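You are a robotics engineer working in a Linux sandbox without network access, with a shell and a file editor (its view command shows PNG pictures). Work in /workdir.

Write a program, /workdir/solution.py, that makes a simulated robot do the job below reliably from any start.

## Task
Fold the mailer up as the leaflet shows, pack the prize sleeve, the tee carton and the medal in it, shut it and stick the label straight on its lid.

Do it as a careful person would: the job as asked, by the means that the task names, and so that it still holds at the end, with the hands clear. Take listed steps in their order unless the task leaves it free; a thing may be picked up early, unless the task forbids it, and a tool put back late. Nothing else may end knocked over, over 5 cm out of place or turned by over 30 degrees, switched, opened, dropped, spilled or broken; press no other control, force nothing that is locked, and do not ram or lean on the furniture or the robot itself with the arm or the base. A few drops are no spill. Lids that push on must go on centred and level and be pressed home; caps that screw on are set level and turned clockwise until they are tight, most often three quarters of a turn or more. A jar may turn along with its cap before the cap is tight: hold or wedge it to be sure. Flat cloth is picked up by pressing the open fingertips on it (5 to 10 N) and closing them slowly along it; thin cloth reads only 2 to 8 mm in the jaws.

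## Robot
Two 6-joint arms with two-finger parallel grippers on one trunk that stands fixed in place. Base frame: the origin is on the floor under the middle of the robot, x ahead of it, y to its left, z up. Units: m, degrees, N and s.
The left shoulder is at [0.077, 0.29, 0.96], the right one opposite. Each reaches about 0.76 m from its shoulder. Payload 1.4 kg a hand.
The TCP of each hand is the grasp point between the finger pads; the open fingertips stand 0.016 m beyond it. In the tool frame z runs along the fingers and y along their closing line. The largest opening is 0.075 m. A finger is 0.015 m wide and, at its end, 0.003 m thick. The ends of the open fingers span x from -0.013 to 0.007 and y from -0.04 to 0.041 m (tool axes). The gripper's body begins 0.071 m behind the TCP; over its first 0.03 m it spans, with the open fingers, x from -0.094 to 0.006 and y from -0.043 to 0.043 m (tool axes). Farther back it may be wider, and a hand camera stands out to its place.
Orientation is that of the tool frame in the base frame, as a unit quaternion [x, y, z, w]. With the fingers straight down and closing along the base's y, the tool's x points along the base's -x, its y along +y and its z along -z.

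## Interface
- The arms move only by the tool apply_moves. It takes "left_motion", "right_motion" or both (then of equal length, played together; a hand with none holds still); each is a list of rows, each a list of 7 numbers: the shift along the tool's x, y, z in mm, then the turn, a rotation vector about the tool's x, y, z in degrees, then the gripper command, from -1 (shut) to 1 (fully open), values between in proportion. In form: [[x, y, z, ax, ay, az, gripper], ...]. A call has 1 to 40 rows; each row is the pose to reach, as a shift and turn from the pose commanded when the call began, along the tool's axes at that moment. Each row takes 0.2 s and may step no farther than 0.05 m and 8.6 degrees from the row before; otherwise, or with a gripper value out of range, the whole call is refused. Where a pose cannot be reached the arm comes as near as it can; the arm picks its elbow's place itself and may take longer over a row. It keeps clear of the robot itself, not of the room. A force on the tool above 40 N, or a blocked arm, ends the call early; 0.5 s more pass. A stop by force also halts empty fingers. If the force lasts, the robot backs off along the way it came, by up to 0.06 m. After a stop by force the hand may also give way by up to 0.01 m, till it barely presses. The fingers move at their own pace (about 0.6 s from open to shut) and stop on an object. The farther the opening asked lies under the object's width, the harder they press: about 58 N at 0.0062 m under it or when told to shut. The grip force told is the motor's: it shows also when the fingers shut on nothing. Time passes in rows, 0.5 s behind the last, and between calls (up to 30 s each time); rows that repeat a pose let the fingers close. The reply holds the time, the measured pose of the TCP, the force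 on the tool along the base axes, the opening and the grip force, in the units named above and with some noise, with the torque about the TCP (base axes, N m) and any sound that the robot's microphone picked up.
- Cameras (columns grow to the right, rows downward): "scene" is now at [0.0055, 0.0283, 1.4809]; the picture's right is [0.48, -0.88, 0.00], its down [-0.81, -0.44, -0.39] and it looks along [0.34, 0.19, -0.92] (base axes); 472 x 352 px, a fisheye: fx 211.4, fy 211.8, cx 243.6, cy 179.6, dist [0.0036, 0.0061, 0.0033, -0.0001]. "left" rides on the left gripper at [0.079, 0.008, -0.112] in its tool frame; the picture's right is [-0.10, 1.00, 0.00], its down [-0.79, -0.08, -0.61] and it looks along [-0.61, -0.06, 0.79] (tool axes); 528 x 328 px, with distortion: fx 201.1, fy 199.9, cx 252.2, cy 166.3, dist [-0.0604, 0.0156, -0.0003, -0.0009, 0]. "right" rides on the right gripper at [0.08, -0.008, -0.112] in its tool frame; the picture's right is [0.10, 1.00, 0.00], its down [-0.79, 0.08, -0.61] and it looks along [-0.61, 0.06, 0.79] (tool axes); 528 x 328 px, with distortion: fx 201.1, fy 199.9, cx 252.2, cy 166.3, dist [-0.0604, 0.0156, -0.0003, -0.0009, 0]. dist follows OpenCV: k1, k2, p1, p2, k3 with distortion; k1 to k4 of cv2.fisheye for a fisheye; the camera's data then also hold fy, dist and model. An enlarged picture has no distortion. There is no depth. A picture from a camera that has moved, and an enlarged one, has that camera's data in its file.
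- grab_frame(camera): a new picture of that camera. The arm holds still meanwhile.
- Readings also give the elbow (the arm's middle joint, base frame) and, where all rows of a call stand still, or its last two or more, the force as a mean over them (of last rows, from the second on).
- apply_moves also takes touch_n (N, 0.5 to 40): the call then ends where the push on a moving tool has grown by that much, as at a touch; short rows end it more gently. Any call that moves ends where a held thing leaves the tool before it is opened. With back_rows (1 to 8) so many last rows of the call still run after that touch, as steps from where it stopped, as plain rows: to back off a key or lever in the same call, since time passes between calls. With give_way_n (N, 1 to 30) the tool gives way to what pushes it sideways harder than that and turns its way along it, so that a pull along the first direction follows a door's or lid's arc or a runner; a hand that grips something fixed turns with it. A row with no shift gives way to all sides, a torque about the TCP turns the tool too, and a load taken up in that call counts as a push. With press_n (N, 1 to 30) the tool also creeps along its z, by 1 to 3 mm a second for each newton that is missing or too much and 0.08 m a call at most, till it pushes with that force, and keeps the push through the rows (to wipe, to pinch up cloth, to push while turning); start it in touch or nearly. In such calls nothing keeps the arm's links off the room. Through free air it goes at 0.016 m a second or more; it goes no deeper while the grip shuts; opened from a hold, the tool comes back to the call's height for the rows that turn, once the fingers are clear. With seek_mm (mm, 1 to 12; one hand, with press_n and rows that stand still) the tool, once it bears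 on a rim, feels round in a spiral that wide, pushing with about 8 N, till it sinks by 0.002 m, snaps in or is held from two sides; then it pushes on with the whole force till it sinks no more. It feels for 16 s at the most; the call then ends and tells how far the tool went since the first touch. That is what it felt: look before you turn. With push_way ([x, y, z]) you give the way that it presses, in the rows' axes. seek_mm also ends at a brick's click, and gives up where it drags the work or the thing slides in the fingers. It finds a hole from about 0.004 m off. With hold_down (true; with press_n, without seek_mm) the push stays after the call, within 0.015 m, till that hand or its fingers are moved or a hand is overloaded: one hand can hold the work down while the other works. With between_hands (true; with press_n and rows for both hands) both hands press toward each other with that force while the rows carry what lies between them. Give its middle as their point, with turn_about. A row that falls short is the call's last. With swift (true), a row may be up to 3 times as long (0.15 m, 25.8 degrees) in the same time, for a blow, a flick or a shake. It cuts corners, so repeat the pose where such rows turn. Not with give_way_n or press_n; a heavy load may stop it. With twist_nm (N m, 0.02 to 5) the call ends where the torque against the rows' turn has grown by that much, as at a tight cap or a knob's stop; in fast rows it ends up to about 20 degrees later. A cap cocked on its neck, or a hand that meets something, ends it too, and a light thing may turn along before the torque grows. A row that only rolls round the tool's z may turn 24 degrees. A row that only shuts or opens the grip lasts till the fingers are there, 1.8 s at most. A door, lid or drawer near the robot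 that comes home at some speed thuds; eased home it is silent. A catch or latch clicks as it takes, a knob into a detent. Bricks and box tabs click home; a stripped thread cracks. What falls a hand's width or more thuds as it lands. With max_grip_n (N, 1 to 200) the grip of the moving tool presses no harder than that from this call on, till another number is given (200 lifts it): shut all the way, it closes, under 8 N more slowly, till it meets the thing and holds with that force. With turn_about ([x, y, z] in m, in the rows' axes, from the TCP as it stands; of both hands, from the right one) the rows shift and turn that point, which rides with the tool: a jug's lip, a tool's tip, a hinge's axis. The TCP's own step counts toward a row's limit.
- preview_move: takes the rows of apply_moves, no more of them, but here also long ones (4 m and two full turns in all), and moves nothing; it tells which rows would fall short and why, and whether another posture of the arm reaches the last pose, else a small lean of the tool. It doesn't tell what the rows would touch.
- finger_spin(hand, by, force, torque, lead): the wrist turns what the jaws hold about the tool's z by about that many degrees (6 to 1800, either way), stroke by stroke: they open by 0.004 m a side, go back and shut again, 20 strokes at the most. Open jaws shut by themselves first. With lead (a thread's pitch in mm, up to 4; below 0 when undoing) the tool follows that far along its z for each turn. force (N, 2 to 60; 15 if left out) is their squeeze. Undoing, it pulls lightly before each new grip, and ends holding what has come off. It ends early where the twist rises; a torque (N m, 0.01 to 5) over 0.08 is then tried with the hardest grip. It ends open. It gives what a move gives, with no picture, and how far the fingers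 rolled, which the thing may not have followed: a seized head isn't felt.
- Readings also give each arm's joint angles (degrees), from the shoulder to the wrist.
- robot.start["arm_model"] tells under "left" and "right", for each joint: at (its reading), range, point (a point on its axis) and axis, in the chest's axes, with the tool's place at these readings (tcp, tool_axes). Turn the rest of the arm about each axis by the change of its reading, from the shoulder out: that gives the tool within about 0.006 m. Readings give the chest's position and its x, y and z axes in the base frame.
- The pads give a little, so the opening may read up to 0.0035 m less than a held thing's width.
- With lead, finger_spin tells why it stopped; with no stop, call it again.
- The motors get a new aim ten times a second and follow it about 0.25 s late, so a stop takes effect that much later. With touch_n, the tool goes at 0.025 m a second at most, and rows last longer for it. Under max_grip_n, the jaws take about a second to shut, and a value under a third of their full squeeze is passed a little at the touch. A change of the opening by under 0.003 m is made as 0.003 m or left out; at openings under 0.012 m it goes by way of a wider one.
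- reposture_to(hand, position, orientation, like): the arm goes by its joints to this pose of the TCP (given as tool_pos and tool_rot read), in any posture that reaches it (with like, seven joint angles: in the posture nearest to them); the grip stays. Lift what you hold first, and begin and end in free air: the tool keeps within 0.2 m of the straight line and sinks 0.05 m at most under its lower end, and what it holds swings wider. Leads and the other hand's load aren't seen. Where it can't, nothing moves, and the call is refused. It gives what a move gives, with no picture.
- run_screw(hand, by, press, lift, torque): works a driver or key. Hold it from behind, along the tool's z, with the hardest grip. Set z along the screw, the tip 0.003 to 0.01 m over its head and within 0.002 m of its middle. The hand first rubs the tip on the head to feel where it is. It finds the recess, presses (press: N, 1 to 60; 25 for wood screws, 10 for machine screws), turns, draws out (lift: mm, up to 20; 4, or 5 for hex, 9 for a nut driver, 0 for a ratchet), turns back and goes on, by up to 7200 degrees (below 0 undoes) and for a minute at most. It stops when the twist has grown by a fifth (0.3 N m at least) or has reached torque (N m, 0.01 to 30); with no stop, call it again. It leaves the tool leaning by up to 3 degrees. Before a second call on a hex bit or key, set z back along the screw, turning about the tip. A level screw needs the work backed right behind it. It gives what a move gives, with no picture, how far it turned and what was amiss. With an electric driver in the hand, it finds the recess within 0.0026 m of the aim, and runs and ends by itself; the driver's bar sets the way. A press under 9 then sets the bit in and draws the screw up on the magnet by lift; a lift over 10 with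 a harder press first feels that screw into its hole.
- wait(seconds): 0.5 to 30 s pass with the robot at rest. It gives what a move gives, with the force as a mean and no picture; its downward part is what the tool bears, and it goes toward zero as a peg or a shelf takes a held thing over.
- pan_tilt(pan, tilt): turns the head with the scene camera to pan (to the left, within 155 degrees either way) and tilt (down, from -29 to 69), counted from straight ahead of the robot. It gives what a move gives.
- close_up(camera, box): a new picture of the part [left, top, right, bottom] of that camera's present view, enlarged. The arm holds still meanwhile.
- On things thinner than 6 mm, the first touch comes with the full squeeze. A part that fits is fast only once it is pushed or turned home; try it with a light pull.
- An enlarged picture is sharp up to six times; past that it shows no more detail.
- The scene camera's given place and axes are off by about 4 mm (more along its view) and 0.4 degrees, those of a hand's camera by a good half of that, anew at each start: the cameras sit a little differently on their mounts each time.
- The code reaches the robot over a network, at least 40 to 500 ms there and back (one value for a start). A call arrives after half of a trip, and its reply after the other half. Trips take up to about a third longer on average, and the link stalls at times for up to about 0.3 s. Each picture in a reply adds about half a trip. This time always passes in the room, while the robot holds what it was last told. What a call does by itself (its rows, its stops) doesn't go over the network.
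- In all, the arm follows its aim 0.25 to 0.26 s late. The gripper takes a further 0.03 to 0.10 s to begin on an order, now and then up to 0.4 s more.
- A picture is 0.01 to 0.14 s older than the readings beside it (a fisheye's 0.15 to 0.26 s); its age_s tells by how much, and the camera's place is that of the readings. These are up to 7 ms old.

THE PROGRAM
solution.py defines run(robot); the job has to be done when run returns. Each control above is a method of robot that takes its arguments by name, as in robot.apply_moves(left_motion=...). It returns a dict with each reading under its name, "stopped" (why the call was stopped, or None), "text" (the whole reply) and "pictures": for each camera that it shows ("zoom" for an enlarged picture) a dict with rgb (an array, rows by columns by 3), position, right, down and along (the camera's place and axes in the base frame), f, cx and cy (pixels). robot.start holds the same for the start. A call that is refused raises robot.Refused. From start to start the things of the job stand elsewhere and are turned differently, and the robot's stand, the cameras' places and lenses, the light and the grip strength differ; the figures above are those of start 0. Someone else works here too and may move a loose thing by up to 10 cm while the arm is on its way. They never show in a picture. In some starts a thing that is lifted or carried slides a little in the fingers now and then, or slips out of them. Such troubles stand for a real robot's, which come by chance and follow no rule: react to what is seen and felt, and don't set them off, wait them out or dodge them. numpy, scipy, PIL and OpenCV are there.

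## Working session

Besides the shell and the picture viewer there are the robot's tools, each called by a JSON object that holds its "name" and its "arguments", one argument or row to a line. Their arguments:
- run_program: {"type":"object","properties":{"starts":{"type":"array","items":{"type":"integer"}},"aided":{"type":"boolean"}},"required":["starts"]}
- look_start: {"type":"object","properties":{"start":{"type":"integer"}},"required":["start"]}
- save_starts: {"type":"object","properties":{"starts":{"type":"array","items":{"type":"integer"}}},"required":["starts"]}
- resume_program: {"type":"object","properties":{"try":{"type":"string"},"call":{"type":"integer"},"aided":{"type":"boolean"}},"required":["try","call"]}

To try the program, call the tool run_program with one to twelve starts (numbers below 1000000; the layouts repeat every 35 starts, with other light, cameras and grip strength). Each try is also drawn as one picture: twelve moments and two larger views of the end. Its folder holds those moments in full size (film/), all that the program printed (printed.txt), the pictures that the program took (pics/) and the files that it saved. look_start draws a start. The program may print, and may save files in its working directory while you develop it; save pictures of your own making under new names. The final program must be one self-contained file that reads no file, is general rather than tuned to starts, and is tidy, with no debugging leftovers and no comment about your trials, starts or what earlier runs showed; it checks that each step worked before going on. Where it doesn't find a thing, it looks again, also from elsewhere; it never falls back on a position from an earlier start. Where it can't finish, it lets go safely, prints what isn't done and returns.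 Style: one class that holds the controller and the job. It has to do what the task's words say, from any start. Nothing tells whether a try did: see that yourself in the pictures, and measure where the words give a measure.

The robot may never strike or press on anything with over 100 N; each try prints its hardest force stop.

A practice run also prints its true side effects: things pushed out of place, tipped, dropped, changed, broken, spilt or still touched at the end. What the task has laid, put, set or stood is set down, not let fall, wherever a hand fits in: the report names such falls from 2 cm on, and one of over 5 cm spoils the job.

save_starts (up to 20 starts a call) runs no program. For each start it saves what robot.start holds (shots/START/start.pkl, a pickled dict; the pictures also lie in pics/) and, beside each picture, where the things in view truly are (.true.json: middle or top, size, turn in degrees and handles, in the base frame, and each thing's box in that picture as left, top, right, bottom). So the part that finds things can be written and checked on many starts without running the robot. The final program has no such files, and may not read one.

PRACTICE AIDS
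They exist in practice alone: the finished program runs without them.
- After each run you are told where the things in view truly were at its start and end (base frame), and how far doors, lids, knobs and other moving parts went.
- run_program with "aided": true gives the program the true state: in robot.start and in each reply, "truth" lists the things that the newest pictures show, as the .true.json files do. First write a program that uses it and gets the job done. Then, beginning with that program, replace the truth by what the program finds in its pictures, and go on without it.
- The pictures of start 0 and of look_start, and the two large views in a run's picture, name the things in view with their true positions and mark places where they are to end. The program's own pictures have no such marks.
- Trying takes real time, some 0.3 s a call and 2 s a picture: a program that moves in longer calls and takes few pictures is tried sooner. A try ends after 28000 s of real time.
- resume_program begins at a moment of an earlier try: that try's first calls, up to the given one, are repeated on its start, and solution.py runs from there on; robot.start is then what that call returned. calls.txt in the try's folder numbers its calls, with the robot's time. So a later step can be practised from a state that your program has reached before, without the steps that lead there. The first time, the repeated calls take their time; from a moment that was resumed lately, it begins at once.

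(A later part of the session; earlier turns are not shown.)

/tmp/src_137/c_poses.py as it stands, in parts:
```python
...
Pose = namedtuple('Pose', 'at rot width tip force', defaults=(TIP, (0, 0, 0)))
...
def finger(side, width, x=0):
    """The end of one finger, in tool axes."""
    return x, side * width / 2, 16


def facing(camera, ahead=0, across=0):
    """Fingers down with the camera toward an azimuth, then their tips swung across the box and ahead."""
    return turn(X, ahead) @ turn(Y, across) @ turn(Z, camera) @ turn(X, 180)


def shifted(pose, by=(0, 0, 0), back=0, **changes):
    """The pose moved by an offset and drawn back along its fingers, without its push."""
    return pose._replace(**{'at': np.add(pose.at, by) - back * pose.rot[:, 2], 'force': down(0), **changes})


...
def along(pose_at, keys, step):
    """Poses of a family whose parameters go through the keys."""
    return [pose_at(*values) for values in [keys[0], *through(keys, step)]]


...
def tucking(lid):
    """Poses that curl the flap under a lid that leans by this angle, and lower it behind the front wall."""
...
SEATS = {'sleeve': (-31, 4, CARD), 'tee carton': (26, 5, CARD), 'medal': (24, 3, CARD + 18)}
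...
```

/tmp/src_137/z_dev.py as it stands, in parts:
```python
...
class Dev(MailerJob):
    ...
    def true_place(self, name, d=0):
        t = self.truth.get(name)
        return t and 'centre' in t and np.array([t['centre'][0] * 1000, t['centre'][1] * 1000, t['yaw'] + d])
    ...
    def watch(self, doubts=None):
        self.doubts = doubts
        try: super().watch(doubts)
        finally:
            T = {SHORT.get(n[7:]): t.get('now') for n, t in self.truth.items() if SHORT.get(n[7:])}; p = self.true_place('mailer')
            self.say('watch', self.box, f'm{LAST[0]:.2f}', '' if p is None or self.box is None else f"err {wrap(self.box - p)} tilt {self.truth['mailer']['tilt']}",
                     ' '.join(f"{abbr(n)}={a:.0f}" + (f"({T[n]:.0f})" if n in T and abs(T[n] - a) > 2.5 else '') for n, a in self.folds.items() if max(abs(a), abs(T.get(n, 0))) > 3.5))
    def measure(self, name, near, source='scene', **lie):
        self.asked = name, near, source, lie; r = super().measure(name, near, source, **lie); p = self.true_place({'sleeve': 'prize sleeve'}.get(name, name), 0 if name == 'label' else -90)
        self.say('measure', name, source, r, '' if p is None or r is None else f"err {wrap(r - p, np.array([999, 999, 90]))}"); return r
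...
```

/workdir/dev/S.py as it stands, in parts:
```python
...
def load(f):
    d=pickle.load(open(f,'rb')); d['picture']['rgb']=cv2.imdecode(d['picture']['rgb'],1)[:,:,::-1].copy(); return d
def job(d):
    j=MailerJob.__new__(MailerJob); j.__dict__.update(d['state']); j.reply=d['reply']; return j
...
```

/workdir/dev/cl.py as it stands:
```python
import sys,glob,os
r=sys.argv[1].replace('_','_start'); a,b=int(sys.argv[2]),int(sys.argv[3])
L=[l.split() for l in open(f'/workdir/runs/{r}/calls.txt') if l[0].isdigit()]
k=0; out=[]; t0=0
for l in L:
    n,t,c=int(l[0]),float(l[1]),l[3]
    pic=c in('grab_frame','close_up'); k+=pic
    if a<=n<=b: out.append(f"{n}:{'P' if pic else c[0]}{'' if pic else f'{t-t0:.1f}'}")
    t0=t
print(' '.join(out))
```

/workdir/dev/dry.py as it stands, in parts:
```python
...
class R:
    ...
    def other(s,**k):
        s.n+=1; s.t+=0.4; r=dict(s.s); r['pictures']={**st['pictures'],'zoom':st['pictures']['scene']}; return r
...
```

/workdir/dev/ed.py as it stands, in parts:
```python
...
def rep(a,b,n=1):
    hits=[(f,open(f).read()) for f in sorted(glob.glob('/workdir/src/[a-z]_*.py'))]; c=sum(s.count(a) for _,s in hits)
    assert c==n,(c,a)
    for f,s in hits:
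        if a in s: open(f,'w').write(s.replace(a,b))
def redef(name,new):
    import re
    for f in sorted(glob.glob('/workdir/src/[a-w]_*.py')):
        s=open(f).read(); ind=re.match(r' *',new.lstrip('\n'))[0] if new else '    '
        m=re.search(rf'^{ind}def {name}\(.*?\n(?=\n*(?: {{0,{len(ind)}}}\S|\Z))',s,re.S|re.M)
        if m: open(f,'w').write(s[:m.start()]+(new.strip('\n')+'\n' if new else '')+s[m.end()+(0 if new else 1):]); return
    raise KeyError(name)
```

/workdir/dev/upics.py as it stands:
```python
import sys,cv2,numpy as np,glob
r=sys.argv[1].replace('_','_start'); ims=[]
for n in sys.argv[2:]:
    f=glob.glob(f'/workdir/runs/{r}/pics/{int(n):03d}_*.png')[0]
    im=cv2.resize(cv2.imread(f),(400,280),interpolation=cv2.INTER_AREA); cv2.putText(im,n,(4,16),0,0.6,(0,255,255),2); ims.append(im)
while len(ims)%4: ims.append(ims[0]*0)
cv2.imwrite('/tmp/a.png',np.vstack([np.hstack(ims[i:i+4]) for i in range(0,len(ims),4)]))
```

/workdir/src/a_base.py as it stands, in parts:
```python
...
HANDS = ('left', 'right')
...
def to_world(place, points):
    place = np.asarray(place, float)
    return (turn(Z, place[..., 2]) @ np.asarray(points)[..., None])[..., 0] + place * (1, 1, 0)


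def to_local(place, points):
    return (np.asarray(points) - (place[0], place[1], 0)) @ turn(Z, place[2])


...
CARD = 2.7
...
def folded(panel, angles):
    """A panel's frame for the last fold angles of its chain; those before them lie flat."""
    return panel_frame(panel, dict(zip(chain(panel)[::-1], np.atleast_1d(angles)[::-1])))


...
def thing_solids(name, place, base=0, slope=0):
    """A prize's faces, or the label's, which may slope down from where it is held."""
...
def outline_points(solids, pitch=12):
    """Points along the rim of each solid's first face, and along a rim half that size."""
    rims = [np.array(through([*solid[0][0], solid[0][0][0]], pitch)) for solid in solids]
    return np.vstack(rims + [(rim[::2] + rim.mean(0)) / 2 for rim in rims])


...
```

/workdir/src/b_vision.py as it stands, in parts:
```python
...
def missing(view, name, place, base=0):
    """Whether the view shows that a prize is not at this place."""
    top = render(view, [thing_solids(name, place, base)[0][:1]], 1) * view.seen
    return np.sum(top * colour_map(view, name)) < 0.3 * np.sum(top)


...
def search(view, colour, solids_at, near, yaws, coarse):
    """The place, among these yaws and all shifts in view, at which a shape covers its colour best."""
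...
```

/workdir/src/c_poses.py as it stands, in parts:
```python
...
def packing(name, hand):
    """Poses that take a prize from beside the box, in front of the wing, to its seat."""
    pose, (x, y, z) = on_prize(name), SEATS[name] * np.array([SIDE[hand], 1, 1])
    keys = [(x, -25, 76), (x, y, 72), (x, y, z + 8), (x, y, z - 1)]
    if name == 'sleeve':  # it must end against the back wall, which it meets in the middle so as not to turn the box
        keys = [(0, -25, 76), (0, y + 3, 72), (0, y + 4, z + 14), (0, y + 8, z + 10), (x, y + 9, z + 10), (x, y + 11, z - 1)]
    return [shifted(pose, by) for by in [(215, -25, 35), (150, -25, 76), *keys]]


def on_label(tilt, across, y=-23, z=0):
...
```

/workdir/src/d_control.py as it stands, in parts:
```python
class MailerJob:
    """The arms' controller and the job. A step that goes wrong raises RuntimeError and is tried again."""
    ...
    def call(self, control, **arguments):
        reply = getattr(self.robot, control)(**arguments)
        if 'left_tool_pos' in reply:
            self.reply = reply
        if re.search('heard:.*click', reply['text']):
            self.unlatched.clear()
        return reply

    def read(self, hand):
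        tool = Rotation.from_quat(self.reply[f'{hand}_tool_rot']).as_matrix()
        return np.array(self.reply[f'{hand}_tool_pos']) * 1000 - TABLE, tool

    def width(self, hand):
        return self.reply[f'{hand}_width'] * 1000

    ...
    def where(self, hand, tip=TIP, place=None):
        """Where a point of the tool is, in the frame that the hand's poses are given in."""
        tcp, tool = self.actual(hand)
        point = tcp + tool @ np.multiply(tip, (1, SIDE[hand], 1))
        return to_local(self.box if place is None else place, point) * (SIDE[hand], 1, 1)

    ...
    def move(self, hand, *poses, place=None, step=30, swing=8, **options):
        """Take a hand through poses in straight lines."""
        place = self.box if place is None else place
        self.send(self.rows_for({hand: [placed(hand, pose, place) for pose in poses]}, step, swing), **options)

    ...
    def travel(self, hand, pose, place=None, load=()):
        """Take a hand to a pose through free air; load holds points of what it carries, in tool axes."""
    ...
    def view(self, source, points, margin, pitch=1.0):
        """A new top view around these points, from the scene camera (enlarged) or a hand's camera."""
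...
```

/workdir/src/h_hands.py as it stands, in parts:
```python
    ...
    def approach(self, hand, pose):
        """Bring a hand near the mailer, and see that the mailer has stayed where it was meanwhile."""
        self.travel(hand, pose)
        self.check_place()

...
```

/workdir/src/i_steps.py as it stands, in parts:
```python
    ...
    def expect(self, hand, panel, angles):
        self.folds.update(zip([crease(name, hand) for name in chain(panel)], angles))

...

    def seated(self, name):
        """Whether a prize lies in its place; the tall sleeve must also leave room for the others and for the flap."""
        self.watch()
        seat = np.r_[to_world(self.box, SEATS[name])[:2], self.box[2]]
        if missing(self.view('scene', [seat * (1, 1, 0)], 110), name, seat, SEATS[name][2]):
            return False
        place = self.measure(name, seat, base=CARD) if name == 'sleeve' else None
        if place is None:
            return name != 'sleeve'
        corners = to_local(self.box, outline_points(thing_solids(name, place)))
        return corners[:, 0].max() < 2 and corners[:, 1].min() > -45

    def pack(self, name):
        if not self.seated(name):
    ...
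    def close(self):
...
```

View /tmp/b.png

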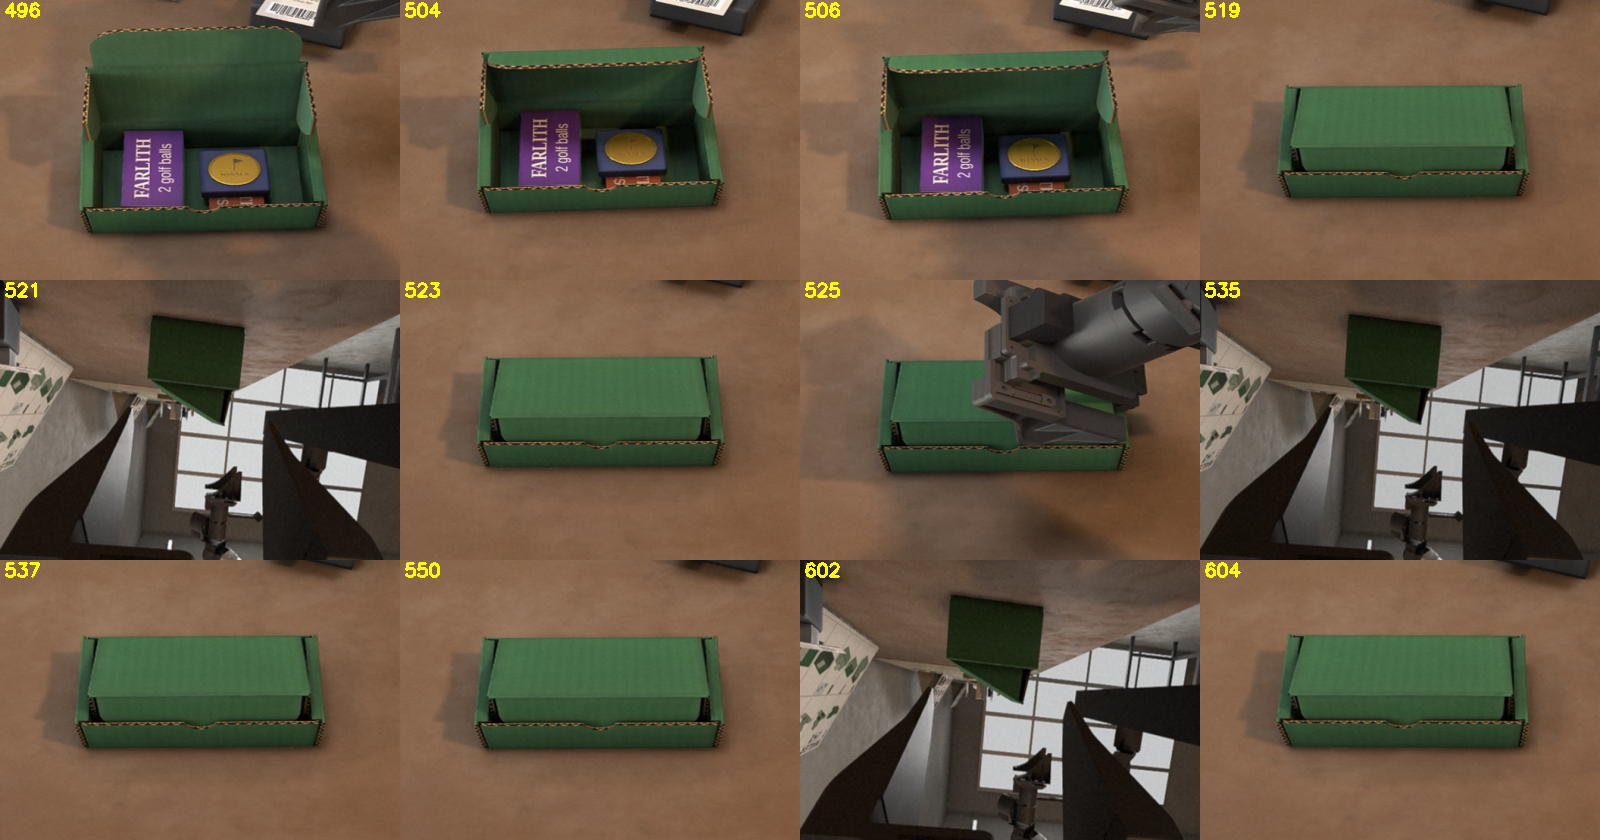

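View /tmp/a.png

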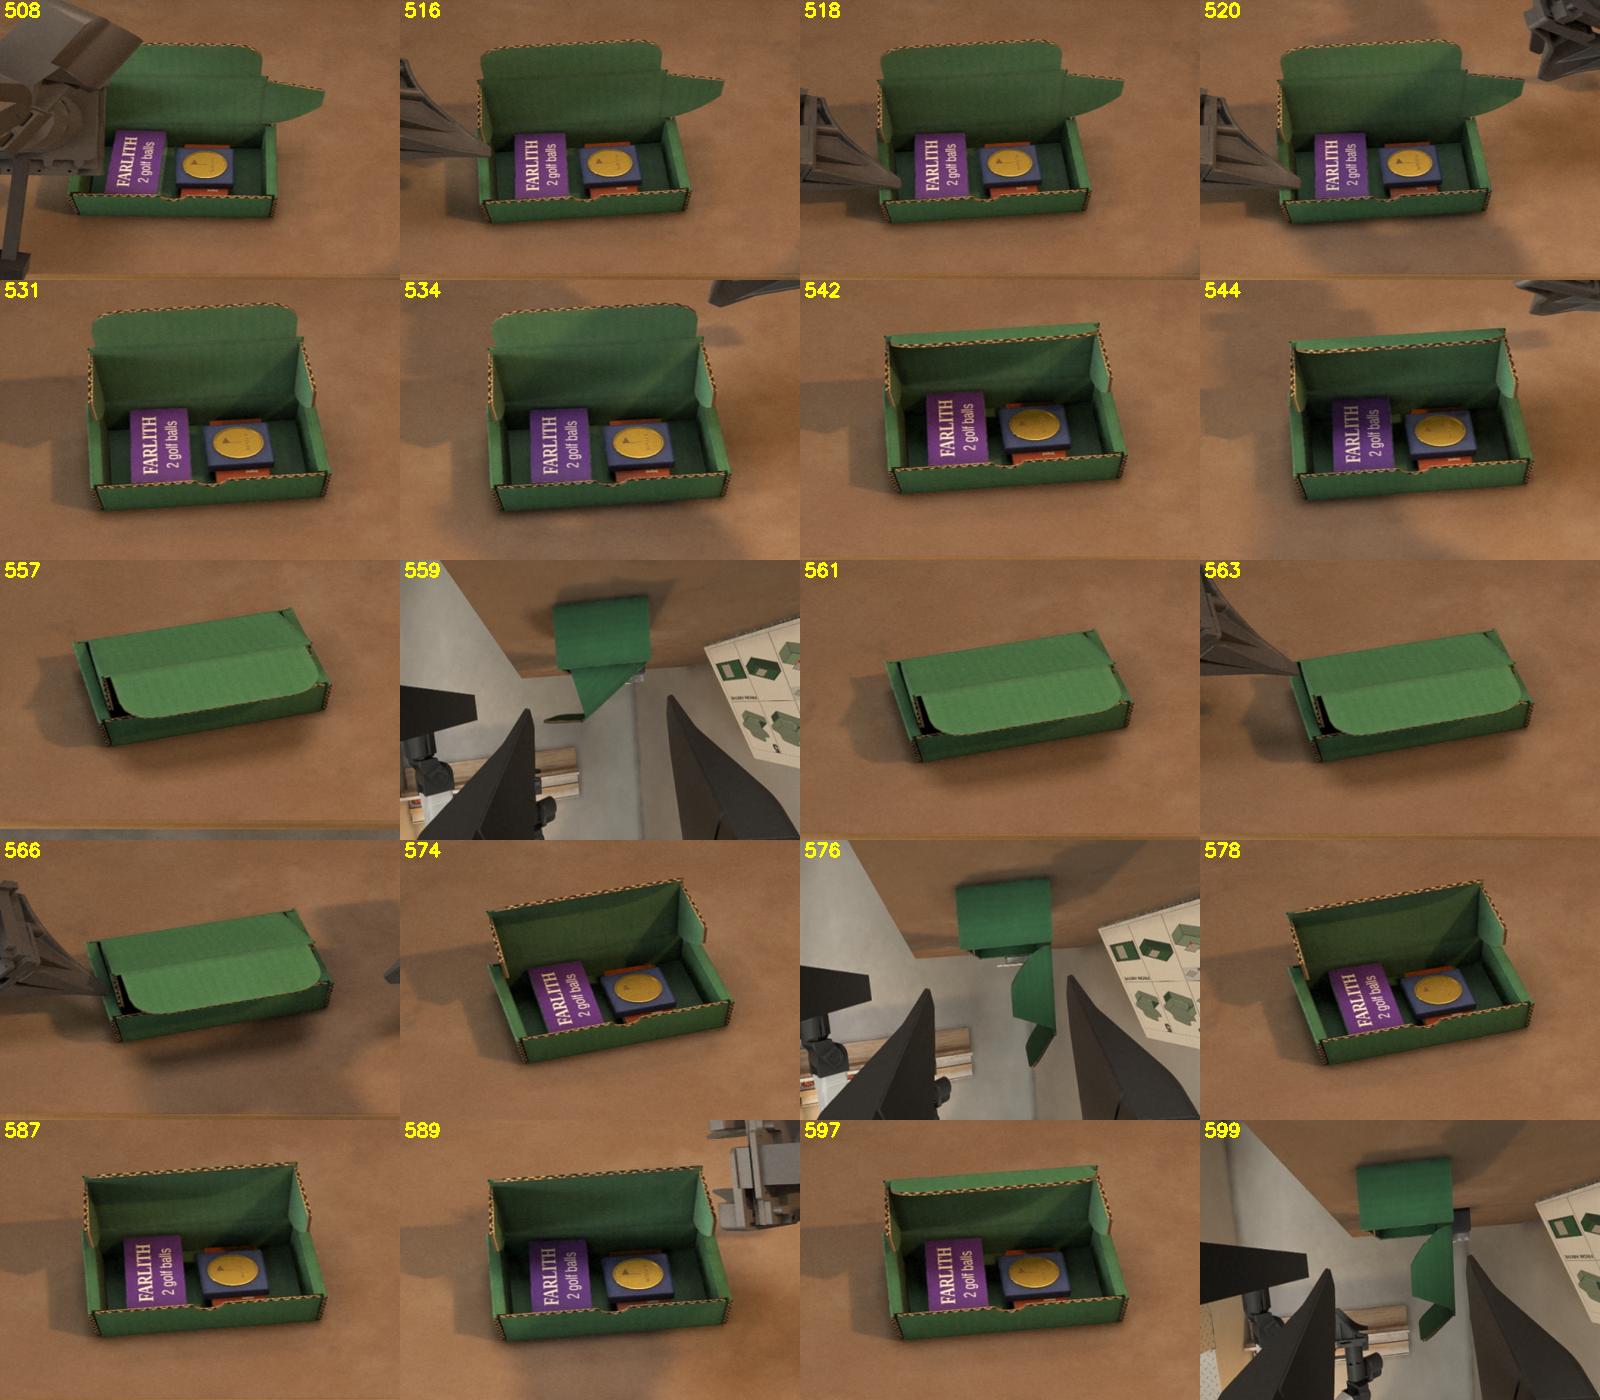

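```bash
cd /workdir && python3 dev/cl.py 148_400 484 580; ls runs/148_start404/pics | grep png | sed 's/.png//' | awk -F_ '$1>385 && $1<470' | tr '\n' ' '; echo; grep -h "END real" runs/14[0-6]*/log.txt | tail -30 | tr '\n' ' '; echo; ls -d runs/13[89]* runs/14[0-6]* | sed 's/runs.//;s/start//' | tr '\n' ' '; nproc; cat dev/ed.py; ls dev
```

```text
484:a2.4 485:a4.7 486:P 487:P 488:a4.2 489:P 490:a2.1 491:a1.6 492:a4.5 493:w8.8 494:a2.6 495:a2.5 496:a4.7 497:P 498:a4.3 499:P 500:a2.7 501:a9.5 502:a9.2 503:a1.4 504:a3.6 505:a1.6 506:a1.6 507:a1.5 508:w5.8 509:a2.6 510:a4.6 511:P 512:a4.4 513:P 514:a4.2 515:P 516:a3.7 517:P 518:a2.5 519:a4.0 520:P 521:a5.7 522:w8.8 523:a3.4 524:a4.0 525:a2.4 526:a3.5 527:P 528:a4.4 529:P 530:a4.1 531:P 532:P 533:a5.0 534:P 535:a2.1 536:a3.2 537:a2.2 538:a2.5 539:a3.8 540:P 541:a4.9 542:P 543:a2.2 544:a1.5 545:a3.2 546:w8.8 547:a2.6 548:a2.6 549:a4.6 550:P 551:a4.4 552:P 553:a4.2 554:P 555:a4.3 556:P 557:a2.7 558:a9.5 559:a9.3 560:a1.4 561:a3.6 562:a1.5 563:a1.6 564:a1.6 565:w5.8 566:a2.7 567:a4.6 568:P 569:a4.4 570:P 571:a4.1 572:P 573:a3.7 574:P 575:a2.5 576:a4.0 577:P 578:a5.7 579:w8.9 580:a3.4
389_zoom 390_zoom 391_zoom 392_scene 393_zoom 395_left 398_left 401_left 403_zoom 408_zoom 409_zoom 410_zoom 411_zoom 412_zoom 413_scene 414_zoom 416_left 419_left 422_left 424_zoom 429_zoom 430_zoom 431_zoom 432_zoom 433_scene 434_zoom 436_right 439_right 442_right 444_zoom 449_zoom 450_zoom 451_scene 453_zoom 459_zoom 461_zoom 463_zoom 465_zoom 
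[514 1206s] END real 995 cpu 21 [54 64s] END real 59 cpu 6 [84 137s] END real 78 cpu 16 
138_314 139_314 140_314 141_314 142_358 142_359 142_360 142_361 142_362 142_363 142_364 142_365 142_366 142_368 142_369 142_370 143_371 143_372 143_373 143_374 143_375 143_376 143_377 143_378 143_379 143_380 143_381 143_384 144_380 145_380 146_380 2
import glob
def rep(a,b,n=1):
    hits=[(f,open(f).read()) for f in sorted(glob.glob('/workdir/src/[a-z]_*.py'))]; c=sum(s.count(a) for _,s in hits)
    assert c==n,(c,a)
    for f,s in hits:
        if a in s: open(f,'w').write(s.replace(a,b))
def redef(name,new):
    import re
    for f in sorted(glob.glob('/workdir/src/[a-w]_*.py')):
        s=open(f).read(); ind=re.match(r' *',new.lstrip('\n'))[0] if new else '    '
        m=re.search(rf'^{ind}def {name}\(.*?\n(?=\n*(?: {{0,{len(ind)}}}\S|\Z))',s,re.S|re.M)
        if m: open(f,'w').write(s[:m.start()]+(new.strip('\n')+'\n' if new else '')+s[m.end()+(0 if new else 1):]); return
    raise KeyError(name)
S.py
U.py
armfit.py
bodyfit.py
cal12.py
cam.py
cast.py
cl.py
crs.py
dry.py
dry2.py
dry3.py
e1.py
e10.py
e11.py
e12.py
e13.py
e14.py
e15.py
e16.py
e17.py
e18.py
e19.py
e2.py
e20.py
e21.py
e22.py
e23.py
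e24.py
e25.py
e26.py
e27.py
e28.py
e29.py
e3.py
e30.py
e31.py
e32.py
e33.py
e34.py
e35.py
e36.py
e37.py
e38.py
e39.py
e4.py
e40.py
e41.py
e42.py
e43.py
e43d.py
e44.py
e45.py
e46.py
e5.py
e6.py
e7.py
e8.py
e9.py
ed.py
ends.py
ev
fitarm.py
fitarm2.py
fitarm3.py
fitarm4.py
keep
kfit.py
kin.py
kin2.py
ks.py
lagfit.py
lay.py
lay2.py
lg
lib0.py
lib1.py
lib2.py
lid
lid.py
mk
mk2
mkcal.py
model.py
mont.py
o1.py
olddef
pairs.py
pics.py
pk
pnp.py
pnp12.pkl
pnp14.pkl
pnp18.pkl
prz.py
q1.py
q2.py
selffit.py
selffit2.py
selffit3.py
selffit4.py
selffit5.py
show.py
side.py
solution_137.py
solution_142.py
solution_147.py
spy.py
t_app.py
t_find.py
t_find35.py
t_kin.py
t_meas.py
t_plan.py
t_watch.py
track.py
trk.py
tuck.py
upics.py
```

View /workdir/runs/148_start400/pics/557_zoom.png

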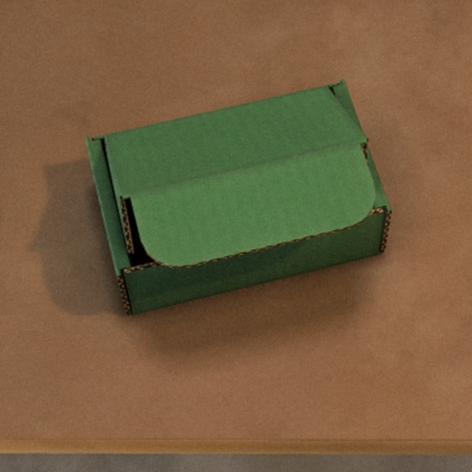

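```bash
cd /workdir && python3 dev/upics.py 148_404 414 416 419 422 424 429 430 450 && cat src/b_vision.py | sed -n 20,176p
```

```text
    return np.stack([camera['cx'] + camera['f'] * x, camera['cy'] + camera.get('fy', camera['f']) * y], -1)


def top_view(camera, centre, radius, pitch, spheres):
    """Resample a picture on the table top; what the robot's spheres hide counts as not seen."""
    count, eye = int(radius / pitch / 16 + 1) * 32, camera['position'] * 1000 - TABLE
    corner = np.asarray(centre[:2]) - count * pitch / 2
    steps = (np.arange(count) + 0.5) * pitch
    grid = np.stack([*np.meshgrid(corner[0] + steps, corner[1] + steps), np.zeros((count, count))], -1)
    pixels = np.clip(project(camera, grid), -10, 5000).astype(np.float32)
    rgb = cv2.remap(camera['rgb'].astype(np.float32), pixels[..., 0], pixels[..., 1], cv2.INTER_LINEAR)
    inside = ((pixels > 1) & (pixels < np.array(camera['rgb'].shape[1::-1]) - 2)).all(-1)
    rays, (centres, radii) = grid[2::4, 2::4] - eye, spheres
    tangent = norm(centres - eye) ** 2 - radii ** 2
    hidden = (rays / norm(rays)[..., None] @ (centres - eye)[tangent > 0].T > np.sqrt(tangent[tangent > 0])).any(-1)
    return View(rgb, np.float32(inside & ~hidden.repeat(4, 0).repeat(4, 1)), eye, corner, pitch, camera['f'])


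def shadow(eye, points):
    """Where the rays from the eye through the points meet the table."""
    points = np.asarray(points, float)
    return eye[:2] + (points[..., :2] - eye[:2]) * eye[2] / np.maximum(eye[2] - points[..., 2:], 10)


def shrink(image, factor):
    return cv2.resize(image, None, fx=1 / factor, fy=1 / factor, interpolation=cv2.INTER_AREA)


def disc(view, radius):
    return cv2.getStructuringElement(cv2.MORPH_ELLIPSE, (round(radius / view.pitch) * 2 + 1,) * 2)


def colour_map(view, thing):
    """How much each pixel looks like the thing, from 0 to 1."""
    red, green, blue = np.moveaxis(cv2.GaussianBlur(view.rgb, (0, 0), 0.6), -1, 0) + 4

    def above(a, b, ratio, softness):
        return np.clip(np.log(a / b / ratio) / softness + 0.5, 0, 1)

    brown = (view.seen > 0) & (red > 1.03 * green) & (red > 1.25 * blue) & (green > blue)
    table = [np.median(channel[brown]) if brown.any() else 100 for channel in (red, green, blue)]
    red, green, blue = red / table[0], green / table[1], blue / table[2]
    if thing == 'mailer':
        return above(green, red, 1.38, 0.45) * above(green, blue, 0.7, 0.1)
    if thing == 'table':
        return above(red, blue, 0.8, 0.1) * above(blue, red, 0.7, 0.1) * above(green, blue, 0.8, 0.1)
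    if thing == 'sleeve':
        colour = above(blue, green, 1.6, 0.4) * above(red, green, 0.85, 0.1)
    elif thing == 'tee carton':
        colour = above(red, green, 1.3, 0.25) * above(red, blue, 1.3, 0.2)
    elif thing == 'medal':
        gold = above(green, blue, 1.45, 0.3) * above(green, red, 0.8, 0.1) * above(red, green, 0.85, 0.1)
        case = above(blue, red, 1.5, 0.3) * above(blue, green, 1.18, 0.1) * above(green, red, 1.08, 0.1)
        colour = np.maximum(gold, case * cv2.dilate(gold, disc(view, 25)))
    else:
        bright = min(2.05 if thing == 'label' else 1.6, 220 / table[2])
        colour = above(blue, 1, bright, 0.3) * above(red, 1, 1.15, 0.1) * above(green, red, 0.95, 0.1)
    return cv2.morphologyEx(colour, cv2.MORPH_CLOSE, disc(view, 6))


def render(view, solids, coarse):
    """The share of each pixel, at a coarser pitch, that the solids' printed faces cover."""
    fine = 4
    canvas = np.zeros((len(view.seen) // coarse * fine,) * 2, np.uint8)
    for solid in sorted(solids, key=lambda faces: -norm(faces[0][0].mean(0) - view.eye)):
        for face, printed in solid:
            corners = (shadow(view.eye, face) - view.corner) * fine / coarse / view.pitch - 0.5
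            if cv2.contourArea(corners.astype(np.float32), oriented=True) > 0:
                cv2.fillPoly(canvas, [np.round(corners * 16).astype(np.int32)], 255 * printed, shift=4)
    return shrink(canvas, fine) / np.float32(255)


def missing(view, name, place, base=0):
    """Whether the view shows that a prize is not at this place."""
    top = render(view, [thing_solids(name, place, base)[0][:1]], 1) * view.seen
    return np.sum(top * colour_map(view, name)) < 0.3 * np.sum(top)


def likely_folds(view, colour, place, expected, doubts):
    """The fold angles, those in doubt within their ranges, with which the mailer covers its colour best."""
    def best(options, coarse):
        vote = shrink((2 * colour - 1) * view.seen, coarse) * (coarse * view.pitch) ** 2
        return max(options, key=lambda option: np.sum(vote * render(view, mailer_solids(place, option), coarse))
                   - sum(min(abs(option[name] - expected[name]), 40) for name in doubts) * 2)

    def angles(name, step):
        return [expected[name], *np.linspace(*doubts[name], int(np.ptp(doubts[name]) / step) + 2)]

    folds = best([dict(expected, **dict(zip(doubts, option))) for option in product(*(angles(name, 24) for name in doubts))], 4)
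    for name in doubts:
        folds = best([dict(folds, **{name: angle}) for angle in angles(name, 4)], 2)
    return folds


def search(view, colour, solids_at, near, yaws, coarse):
    """The place, among these yaws and all shifts in view, at which a shape covers its colour best."""
    vote = shrink((colour - 0.25) * view.seen, coarse)
    half, found = len(vote) // 2, []
    for yaw in yaws:
        score = cv2.matchTemplate(np.pad(vote, half), render(view, solids_at((*near[:2], yaw)), coarse), cv2.TM_CCORR)
        _, best, _, shift = cv2.minMaxLoc(score)
        found.append((best, *(near[:2] + (np.array(shift) - half) * coarse * view.pitch), yaw))
    return np.array(max(found)[1:])


def sample(view, image, points):
    pixels = np.float32((points[..., :2] - view.corner) / view.pitch - 0.5)
    return map_coordinates(image, [pixels[..., 1], pixels[..., 0]], order=1)


def fit(view, colour, solids_for, guess, spread, reaches=(12, 7, 4, 2.5), start=None):
    """Refine a shape's parameters by the colour's edges, looked for ever nearer to the shape's own.

    Gives the parameters, their covariance, and the share of the shape's edges in view that were found.
    """
    def corners(parameters):
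        return shadow(view.eye, np.vstack([face for solid in solids_for(parameters) for face, printed in solid if printed]))

    guess, prior = np.array(guess, float), np.diag(np.r_[spread, 0.7] ** -2)  # the last is the edges' common inset
    values = guess.copy() if start is None else np.array(start, float)
    ends = np.cumsum([0] + [len(face) for solid in solids_for(values) for face, printed in solid if printed])
    following = np.concatenate([np.roll(np.arange(a, b), -1) for a, b in zip(ends, ends[1:])])
    for reach in reaches:
        now, shape = corners(values), render(view, solids_for(values), 1)
        sides = now[following] - now
        counts = np.minimum(norm(sides) // 4, 80).astype(int)
        edge = np.repeat(np.arange(len(now)), counts)
        along = np.concatenate([(np.arange(n) + 1) / (n + 1) for n in counts])[:, None]
        points, normals = now[edge] + sides[edge] * along, sides[edge, ::-1] * (1, -1) / norm(sides[edge])[:, None]
        shown = (sample(view, shape, points - normals * view.pitch) - sample(view, shape, points + normals * view.pitch) > 0.7) \
            & (sample(view, view.seen, points - 4 * normals) * sample(view, view.seen, points + 4 * normals) > 0.99)
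        if shown.sum() < 12:
            return guess, np.linalg.inv(prior)[:-1, :-1], 0.0
        edge, along, points, normals = edge[shown], along[shown], points[shown], normals[shown]
        blur = 0.4 + 0.4 * (norm(points - view.eye[:2]) ** 2 / view.eye[2] + view.eye[2]) / view.focal
        offsets = (reach + 3 * blur[:, None]) * np.linspace(-1, 1, 61)

        def profile(shift):
            return sample(view, colour * view.seen, points[:, None] + (offsets + shift)[..., None] * normals[:, None])

        inside = profile(-0.5 - blur[:, None])
        drop = inside - profile(0.5 + blur[:, None])
        strength = drop * (inside > 0.65) * (1 - 0.6 * np.linspace(-1, 1, 61) ** 2)
        best = np.arange(len(points)), strength.argmax(1)
        peak = np.maximum(drop - 0.6 * drop[best][:, None], 0) * (abs(offsets - offsets[best][:, None]) < 1 + 2 * blur[:, None])
        found, measured = strength[best] > 0.25, (peak * offsets).sum(1) / (peak.sum(1) + 1e-9)
        moves = np.array([corners(values + step) - now for step in 0.01 * np.eye(len(values))]) * 100
        slopes = np.vstack([((moves[:, edge] * (1 - along) + moves[:, following[edge]] * along) * normals).sum(-1), blur])
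        change = np.zeros(len(slopes))
        for _ in range(6):
            weights = found / (1 + ((measured - change @ slopes) / (blur + reach / 5)) ** 2) / (1.5 * blur) ** 2
            covariance = np.linalg.inv(slopes * weights @ slopes.T + prior)
            change = covariance @ (slopes * weights @ measured - prior @ np.r_[values - guess, 0])
        values += change[:-1]
    return values, covariance[:-1, :-1], np.mean(found & (abs(measured - change @ slopes) < 1 + blur))
```

View /tmp/a.png

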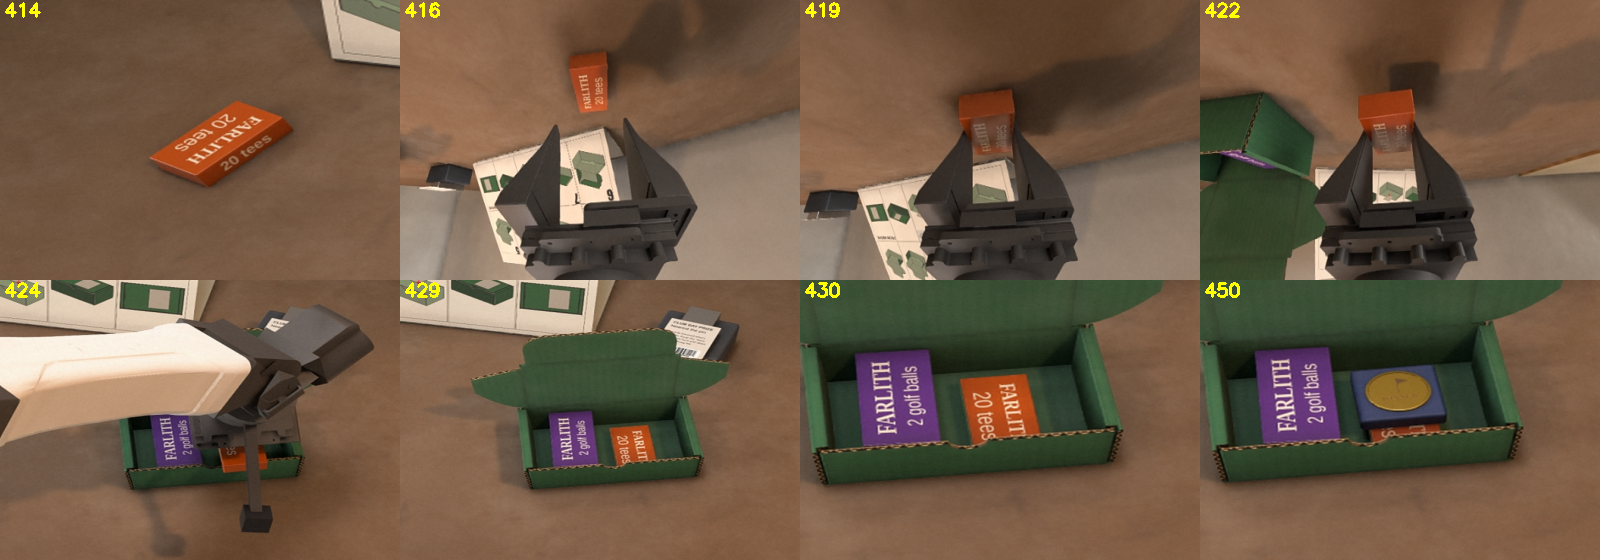

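```bash
cd /workdir && grep -l -i tuck src/x*.py; cat src/x10.py; cat dev/pics.py; cat dev/pk; cat dev/S.py | head -30; cat dev/tuck.py; cat src/e_calib.py
```

```text
src/x10.py
src/x8.py
src/x9.py
_restore = Dev.restore
def restore(self, blob):
    _restore(self, blob); self.unsure = set(HANDS)
Dev.restore = restore
_tuck = MailerJob.tuck_flap
def tuck(self, hand):
    k = self.biased = getattr(self, 'biased', -1) + 1
    v = np.reshape(list(map(float, Dev.TAG.split('/'))), (-1, 3))
    if k < len(v):
        self.park(*HANDS)
        self.errors[hand][10:13] -= turn(Z, self.box[2]) @ (v[k] - (v[k - 1] if k else 0))
    return _tuck(self, hand)
Dev.tuck_flap = tuck
def trace(self, hand, pose):
    self.call('grab_frame', camera='left'); T = self.truth
    L, F = (T.get(n, {}).get('now', np.nan) for n in ('mailer lid', 'mailer tuck flap')); p = self.true_place('mailer')
    if p is None: p = self.true_place('mailer left outer wall')
    if getattr(self, 'p0', None) is None: self.p0 = p
    box = self.box + (p - self.p0 if p is not None else 0)
    w = self.width(hand); a, b = (self.where(hand, finger(s, w, 7), box) for s in (1, -1))
    rot, shift = folded('flap', (90.8, L, F)); r2, s2 = folded('lid', (90.8, L))
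    self.say(f'L={L:.0f} T={F:.0f} w={w:.0f}/{pose.width:.0f} box', to_local(self.box, box * (1, 1, 0))[:2], 'front on flap', (a - shift) @ rot - (0, 200.6, 0), 'hind on lid', (b - s2) @ r2 - (0, 200.6, 0), 'lag', a - pose.at, 'push', pose.force)
Dev.trace = trace
def tuck2(self, hand):
    if getattr(self, 'biased', -1) < 0: return tuck(self, hand)
    self.park(*HANDS)
    v = np.reshape(list(map(float, Dev.TAG.split('/'))), (-1, 3))
    self.errors[hand][10:13] -= turn(Z, self.box[2]) @ (v[1] - v[0])
    path = tucking(self.folds['lid'] + 1.6 * (self.folds['back'] - 90.5))
    self.travel('left', Pose((170, -10, 110), facing(0, 0, 45), 75))
    self.approach(hand, shifted(path[0], (70, -10, 35)))
    self.move(hand, shifted(path[0], (30, 5, 28)), shifted(path[0], (0, 4, 10)), path[0], step=12, hold=1, max_grip_n=20)
    self.trace(hand, path[0])
    for i in range(0, len(path), 6):
        self.move(hand, *path[i:i + 6]); self.trace(hand, path[i:i + 6][-1])
    raise Halt
Dev.tuck_flap = tuck2
_close = MailerJob.close
Dev.close = lambda self: _close(self) if getattr(self, 'biased', -1) < 0 else self.shut_lid()
exec(open('/workdir/dev/S.py').read())
r=sys.argv[1]; ims=[]
for n in sys.argv[2:]:
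    r,n=n.split(':') if ':' in n else (r,n)
    d=load(f'/workdir/runs/{r.replace("_","_start")}/p_{int(n):04d}.pkl'); im=cv2.resize(d['picture']['rgb'],(400,280),interpolation=cv2.INTER_AREA); cv2.putText(im,n,(4,16),0,0.6,(255,255,0),2); ims.append(im)
while len(ims)%4: ims.append(ims[0]*0)
cv2.imwrite('/tmp/a.png',np.vstack([np.hstack(ims[i:i+4]) for i in range(0,len(ims),4)])[:,:,::-1])
#!/bin/bash
grep -E "peek|tip|heard|!|FAILED|Error" /workdir/runs/$1*/log.txt -h | sed -E 's/\[([0-9]+) [0-9]+s\]/\1/; s/ (F|B|L|T|[LR]fe|[LR]be|[LR]w)=[-0-9]+//g; s/ +/ /g' | cut -c1-110 | awk '/peek/{printf "\n%s",$0;next}{sub(/^[0-9]+ /," | ");printf "%s",$0}END{print ""}'
import glob,pickle,json,os,sys
_src=''.join(open(f).read() for f in sorted(glob.glob('/workdir/src/[a-w]_*.py')))
exec(compile(_src,'src','exec'))
np.set_printoptions(precision=1,suppress=True,linewidth=200)
def load(f):
    d=pickle.load(open(f,'rb')); d['picture']['rgb']=cv2.imdecode(d['picture']['rgb'],1)[:,:,::-1].copy(); return d
def job(d):
    j=MailerJob.__new__(MailerJob); j.__dict__.update(d['state']); j.reply=d['reply']; return j
def save(name,imgs,cols=4,size=300):
    imgs=[cv2.resize(np.uint8(np.clip(i if i.ndim==3 else np.dstack([i*255]*3),0,255)),(size,size),interpolation=cv2.INTER_AREA if len(i)>size else cv2.INTER_LINEAR) for i in imgs]
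    while len(imgs)%cols: imgs.append(imgs[0]*0)
    cv2.imwrite(name,np.vstack([np.hstack(imgs[i:i+cols]) for i in range(0,len(imgs),cols)])[:,:,::-1])
import zlib,base64
def restore(run,ck=None,p=None):
    fs=sorted(glob.glob(f'/workdir/runs/{run}/ck_*.b64'))
    f=fs[1] if ck is None else [f for f in fs if int(f[-8:-4])<=ck][-1]
    s=pickle.loads(zlib.decompress(base64.b64decode(open(f).read()))); s['leaflet']=View(*s['leaflet'][0]),np.float64(s['leaflet'][1])
    j=MailerJob.__new__(MailerJob); j.__dict__.update(s)
    if p:
        d=pickle.load(open(f'/workdir/runs/{run}/p_{p:04d}.pkl','rb')); j.__dict__.update(d['state']); j.reply=d['reply']
    return j
import sys,glob,re,numpy as np
np.set_printoptions(precision=0,suppress=True)
for d in sorted(sum((glob.glob(f'/workdir/runs/{r}_*') for r in sys.argv[1:]),[])):
    try: L=open(d+'/log.txt').read().split('\n')
    except: continue
    step=0;W={}
    for l in L:
        m=re.search(r'== STEP (\d+)',l)
        if m: step=int(m[1])
        m=re.search(r'watch \[(.*?)\](.*)',l)
        if m: W.setdefault(step,[]).append((np.array(m[1].split(),float),m[2]))
    if not all(k in W for k in (14,15,16)): continue
    a,b,c=W[14][-1][0],W[15][-1][0],W[16][0][0]
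    if len(W[15])>1: a=W[15][-2][0]
    loc=lambda p,q:np.r_[np.array([[np.cos(np.radians(p[2])),np.sin(np.radians(p[2]))],[-np.sin(np.radians(p[2])),np.cos(np.radians(p[2]))]])@(q-p)[:2],q[2]-p[2]]
    M=[l for l in open(d+'/moves.txt') if 'tuck_flap>move' in l][:3]
    print(d[-12:],b,'flap',loc(a,b),'tuck',loc(b,c),*re.findall(r' [LT]=\S+',W[15][-1][1]),*[re.sub(' +',' ',re.search(r'tip (.*?\]) lag (.*?\])',l)[k]) for l,k in zip(M,(2,1,1))])
    # ------------------------------------------------------------ calibration

    def camera_error(self, view, pivot, spread):
        """Shift and turn of a camera that lay its view on the flat blank, their covariance, and how well they do."""
        blank = mailer_solids(self.box, {})

        def seen(error):
            rot = matrix_of(error[3:])
            return [[((face - pivot - error[:3]) @ rot + pivot, printed) for face, printed in solid] for solid in blank]

        return fit(view, colour_map(view, 'mailer'), seen, np.zeros(6), spread, (30, 20, 12, 7, 4, 2.5, 1.5))

    def calibration_poses(self, hand, count):
        """Poses well above the things from which the hand sees the blank and that tell most about the arm."""
        random, (centres, radii) = np.random.default_rng(0), hand_spheres(75)
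        blank = to_world(self.box, [(x * s, y, 0) for s in (-1, 1) for x, y in ((200, 0), (110, -95), (115, 160), (55, 245))])
        middle = to_local(ROBOT, blank.mean(0)) * (SIDE[hand], 1, 1)
        options = []
        for _ in range(2500):
            rot = facing(*random.uniform((-170, -35, -25), (20, 45, 45)))
            pose = Pose(middle + random.uniform((-80, max(225 - middle[1], -160), 90), (200, 60, 150)), rot, 75)
            tcp, tool = placed(hand, pose, ROBOT)[:2]
            balls = centres @ tool.T + tcp
            x, y, z = ((blank - tcp) @ tool - CAMERA_MOUNT).T
            ahead, upward = 0.79 * z - 0.61 * x, 0.79 * x + 0.61 * z
            in_view = (abs(y) < 1.25 * ahead) & (abs(upward) < 0.8 * ahead) & (upward + 0.8 * abs(y) > 0.15 * ahead)
            if in_view.sum() >= 5 and reach_margin(hand, tcp, tool) > 7 and (balls[:, 2] - radii).min() > 88 \
                    and (self.room(balls, {}) - radii).min() > 30:
                options.append((pose, error_basis(hand, inverse(hand, tcp, tool))))
        chosen, covariance, noise = [], np.diag(ERROR_SPREAD ** 2), np.diag([1, 1, 1, 0.06, 0.06, 0.06])
        for _ in range(min(count, len(options))):
            pose, basis = options.pop(np.argmax([np.linalg.det(b @ covariance @ b.T + noise) for _, b in options]))
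            covariance -= covariance @ basis.T @ np.linalg.solve(basis @ covariance @ basis.T + noise, basis @ covariance)
            chosen.append(pose)
        return sorted(chosen, key=lambda pose: atan(pose.rot[0, 0], -pose.rot[1, 0]))

    def calibrate(self, hand):
        """Learn the arm's errors from its camera's views of the flat blank."""
        information = np.diag(ERROR_SPREAD ** -2)
        evidence, used, before = information @ ERROR_MEAN, 0, self.box
        for pose in self.calibration_poses(hand, 9):
            self.travel(hand, pose, ROBOT)
            view = self.view(hand, outline_points(mailer_solids(self.box, {})), 40)
            basis = error_basis(hand, inverse(hand, *self.read(hand)))
            expected = basis @ self.errors[hand]
            error, covariance, matched = self.camera_error(view, self.read(hand)[0] + expected[:3], [20] * 3 + [6] * 3)
            if matched > 0.6:
                weight = basis.T @ np.linalg.inv(covariance + np.diag([0.4] * 3 + [0.12] * 3) ** 2)
                information, evidence = information + weight @ basis, evidence + weight @ (expected + error)
                self.errors[hand], used = np.linalg.solve(information, evidence), used + 1
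        self.park(hand)
        self.watch()
        if used < 5 or norm((self.box - before) * (1, 1, 3)) > 3:
            raise RuntimeError('the blank was not seen well, or was moved meanwhile')
```

```bash
cd /workdir && cat > dev/e47.py <<'E'
exec(open('/workdir/dev/ed.py').read())
redef('seated','''
    def seated(self, name):
        """Whether a prize lies in its place; those on the floor must also leave room for the flap and for each other."""
        self.watch()
        seat = np.r_[to_world(self.box, SEATS[name])[:2], self.box[2]]
        if missing(self.view('scene', [seat * (1, 1, 0)], 110), name, seat, SEATS[name][2]):
            return False
        place = None if name == 'medal' else self.measure(name, seat, base=CARD)
        if place is None:
            return name != 'sleeve'
        corners = to_local(self.box, outline_points(thing_solids(name, place)))
        return corners[:, 1].min() > -45 and (name != 'sleeve' or corners[:, 0].max() < 2)
''')
rep('''(x, y + 11, z - 1)]
''','''(x, y + 11, z - 1)]
    if name == 'tee carton':  # it too ends against the back wall, out of the flap's way
        keys[2:] = [(x, y + 2, z + 14), (x, y + 7, z + 7), (x, y + 7, z - 1)]
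''')
E
python3 dev/e47.py && cat > dev/t_tee.py <<'E'
exec(open('/workdir/dev/S.py').read())
import re,time
t0=time.time()
for r in sorted(glob.glob('/workdir/runs/1[23]*/log.txt'))[::-1]:
    if time.time()-t0>40: break
    txt=open(r).read(); m=re.search(r'\[(\d+) \d+s\] == STEP \d+ packing the medal',txt)
    if not m or 'packing the tee' not in txt: continue
    f=r[:-7]+f'p_{int(m[1]):04d}.pkl'
    if not os.path.exists(f): continue
    d=load(f); j=job(d); j.leaflet=None; j.scene=d['picture']; j.call=lambda *a,**k:{'pictures':{'zoom':d['picture']}}
    name='tee carton'; seat=np.r_[to_world(j.box,SEATS[name])[:2],j.box[2]]
    p=j.measure(name,seat,base=CARD); t=d['truth'].get(name)
    fr=lambda p:to_local(j.box,outline_points(thing_solids(name,p)))[:,1].min().round(1)
    print(r[14:-8].replace('start',''), None if p is None else fr(p), t and fr(np.r_[t['centre'][0]*1000,t['centre'][1]*1000,t['yaw']-90]),end=' | ')
E
python3 dev/t_tee.py; cat > src/x15.py <<'E'
def trace(self, hand, pose):
    self.call('close_up', camera='left', box=[110, 25, 395, 202]); T = self.truth
    B, L, F = (T.get(n, {}).get('now', np.nan) for n in ('mailer back wall', 'mailer lid', 'mailer tuck flap')); p = self.true_place('mailer left outer wall'); m = self.true_place('mailer')
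    if getattr(self, 'p0', None) is None: self.p0 = p
    box = self.box + (p - self.p0 if p is not None else 0)
    w = self.width(hand); a, b = (self.where(hand, finger(s, w, 7), box) for s in (1, -1))
    rot, shift = folded('flap', (90.8, L, F)); r2, s2 = folded('lid', (90.8, L))
    self.say(f'TR B={B:.0f} L={L:.0f} T={F:.0f} w={w:.0f}/{pose.width:.0f} box', to_local(self.box, box * (1, 1, 0))[:2], round(box[2] - self.box[2], 1), 'flap', (a - shift) @ rot - (0, 200.6, 0), 'lid', (b - s2) @ r2 - (0, 200.6, 0), 'lag', self.where(hand, finger(1, w, 7)) - pose.at, 'push', pose.force[1:], 'W', [T.get(f'mailer {h} lid wing', {}).get('now') for h in HANDS])
Dev.trace = trace
def tuck2(self, hand):
    path = tucking(self.folds['lid'] + 1.6 * (self.folds['back'] - 90.5)); self.p0 = None
    self.travel('left', Pose((190, -10, 110), facing(0, 0, 50), 75))
    self.approach(hand, shifted(path[0], (70, -10, 35)))
    self.move(hand, shifted(path[0], (30, 5, 28)), shifted(path[0], (0, 4, 10)), path[0], step=12, hold=1, max_grip_n=20)
    self.trace(hand, path[0])
    self.expect(hand, 'flap', (90, 90, 90))
    for i in range(0, len(path), 8):
        self.move(hand, *path[i:i + 8]); self.trace(hand, path[i:i + 8][-1])
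    spot = self.where(hand, finger(-1, 32, 7)) - 2 * Z
    self.move(hand, *along(partial(on_lid, spot), [(42, 32, 5), (10, 40, 4), (0, 64, 4)], 6), hold=2)
    self.trace(hand, path[-1])
    return spot
Dev.tuck_flap = tuck2
def close2(self):
    try: MailerJob.close(self); print('closed')
    except RuntimeError as e: print('NOT closed', e)
    raise Halt
Dev.close = close2
E
dev/mk x=x15.py
```

```text
136_208 -34.7 -35.0 | 136_206 -35.8 -41.4 | 136_205 -34.5 -35.3 | 136_203 -35.9 -39.6 | 136_201 -30.9 -35.6 | 136_200 -32.1 -26.1 | 136_199 -34.2 -36.1 | 136_198 -31.6 -35.8 | 136_197 -35.5 -29.6 | 136_196 -30.1 -34.1 | 136_195 -37.0 -33.8 | 136_194 -30.6 -29.0 | 135_193 -32.4 -30.2 | 135_192 -33.9 -33.9 | 135_191 -34.0 -32.8 | 135_190 -37.7 -32.8 | 135_189 -29.7 -27.1 | 135_188 -34.5 -36.6 | 135_187 -35.8 -36.2 | 135_186 -34.1 -34.9 | 135_185 -34.9 -36.0 | 135_184 -32.1 -33.7 | 135_183 -31.7 -31.6 | 135_179 -31.5 -30.3 | 134_178 -41.5 -44.8 | 130_182 -34.6 -31.4 | 130_181 -35.0 -33.1 | 130_180 -37.5 -40.1 | 130_177 -33.2 -34.1 | 130_176 -34.2 -32.6 | 130_175 -35.4 -41.9 | 
```

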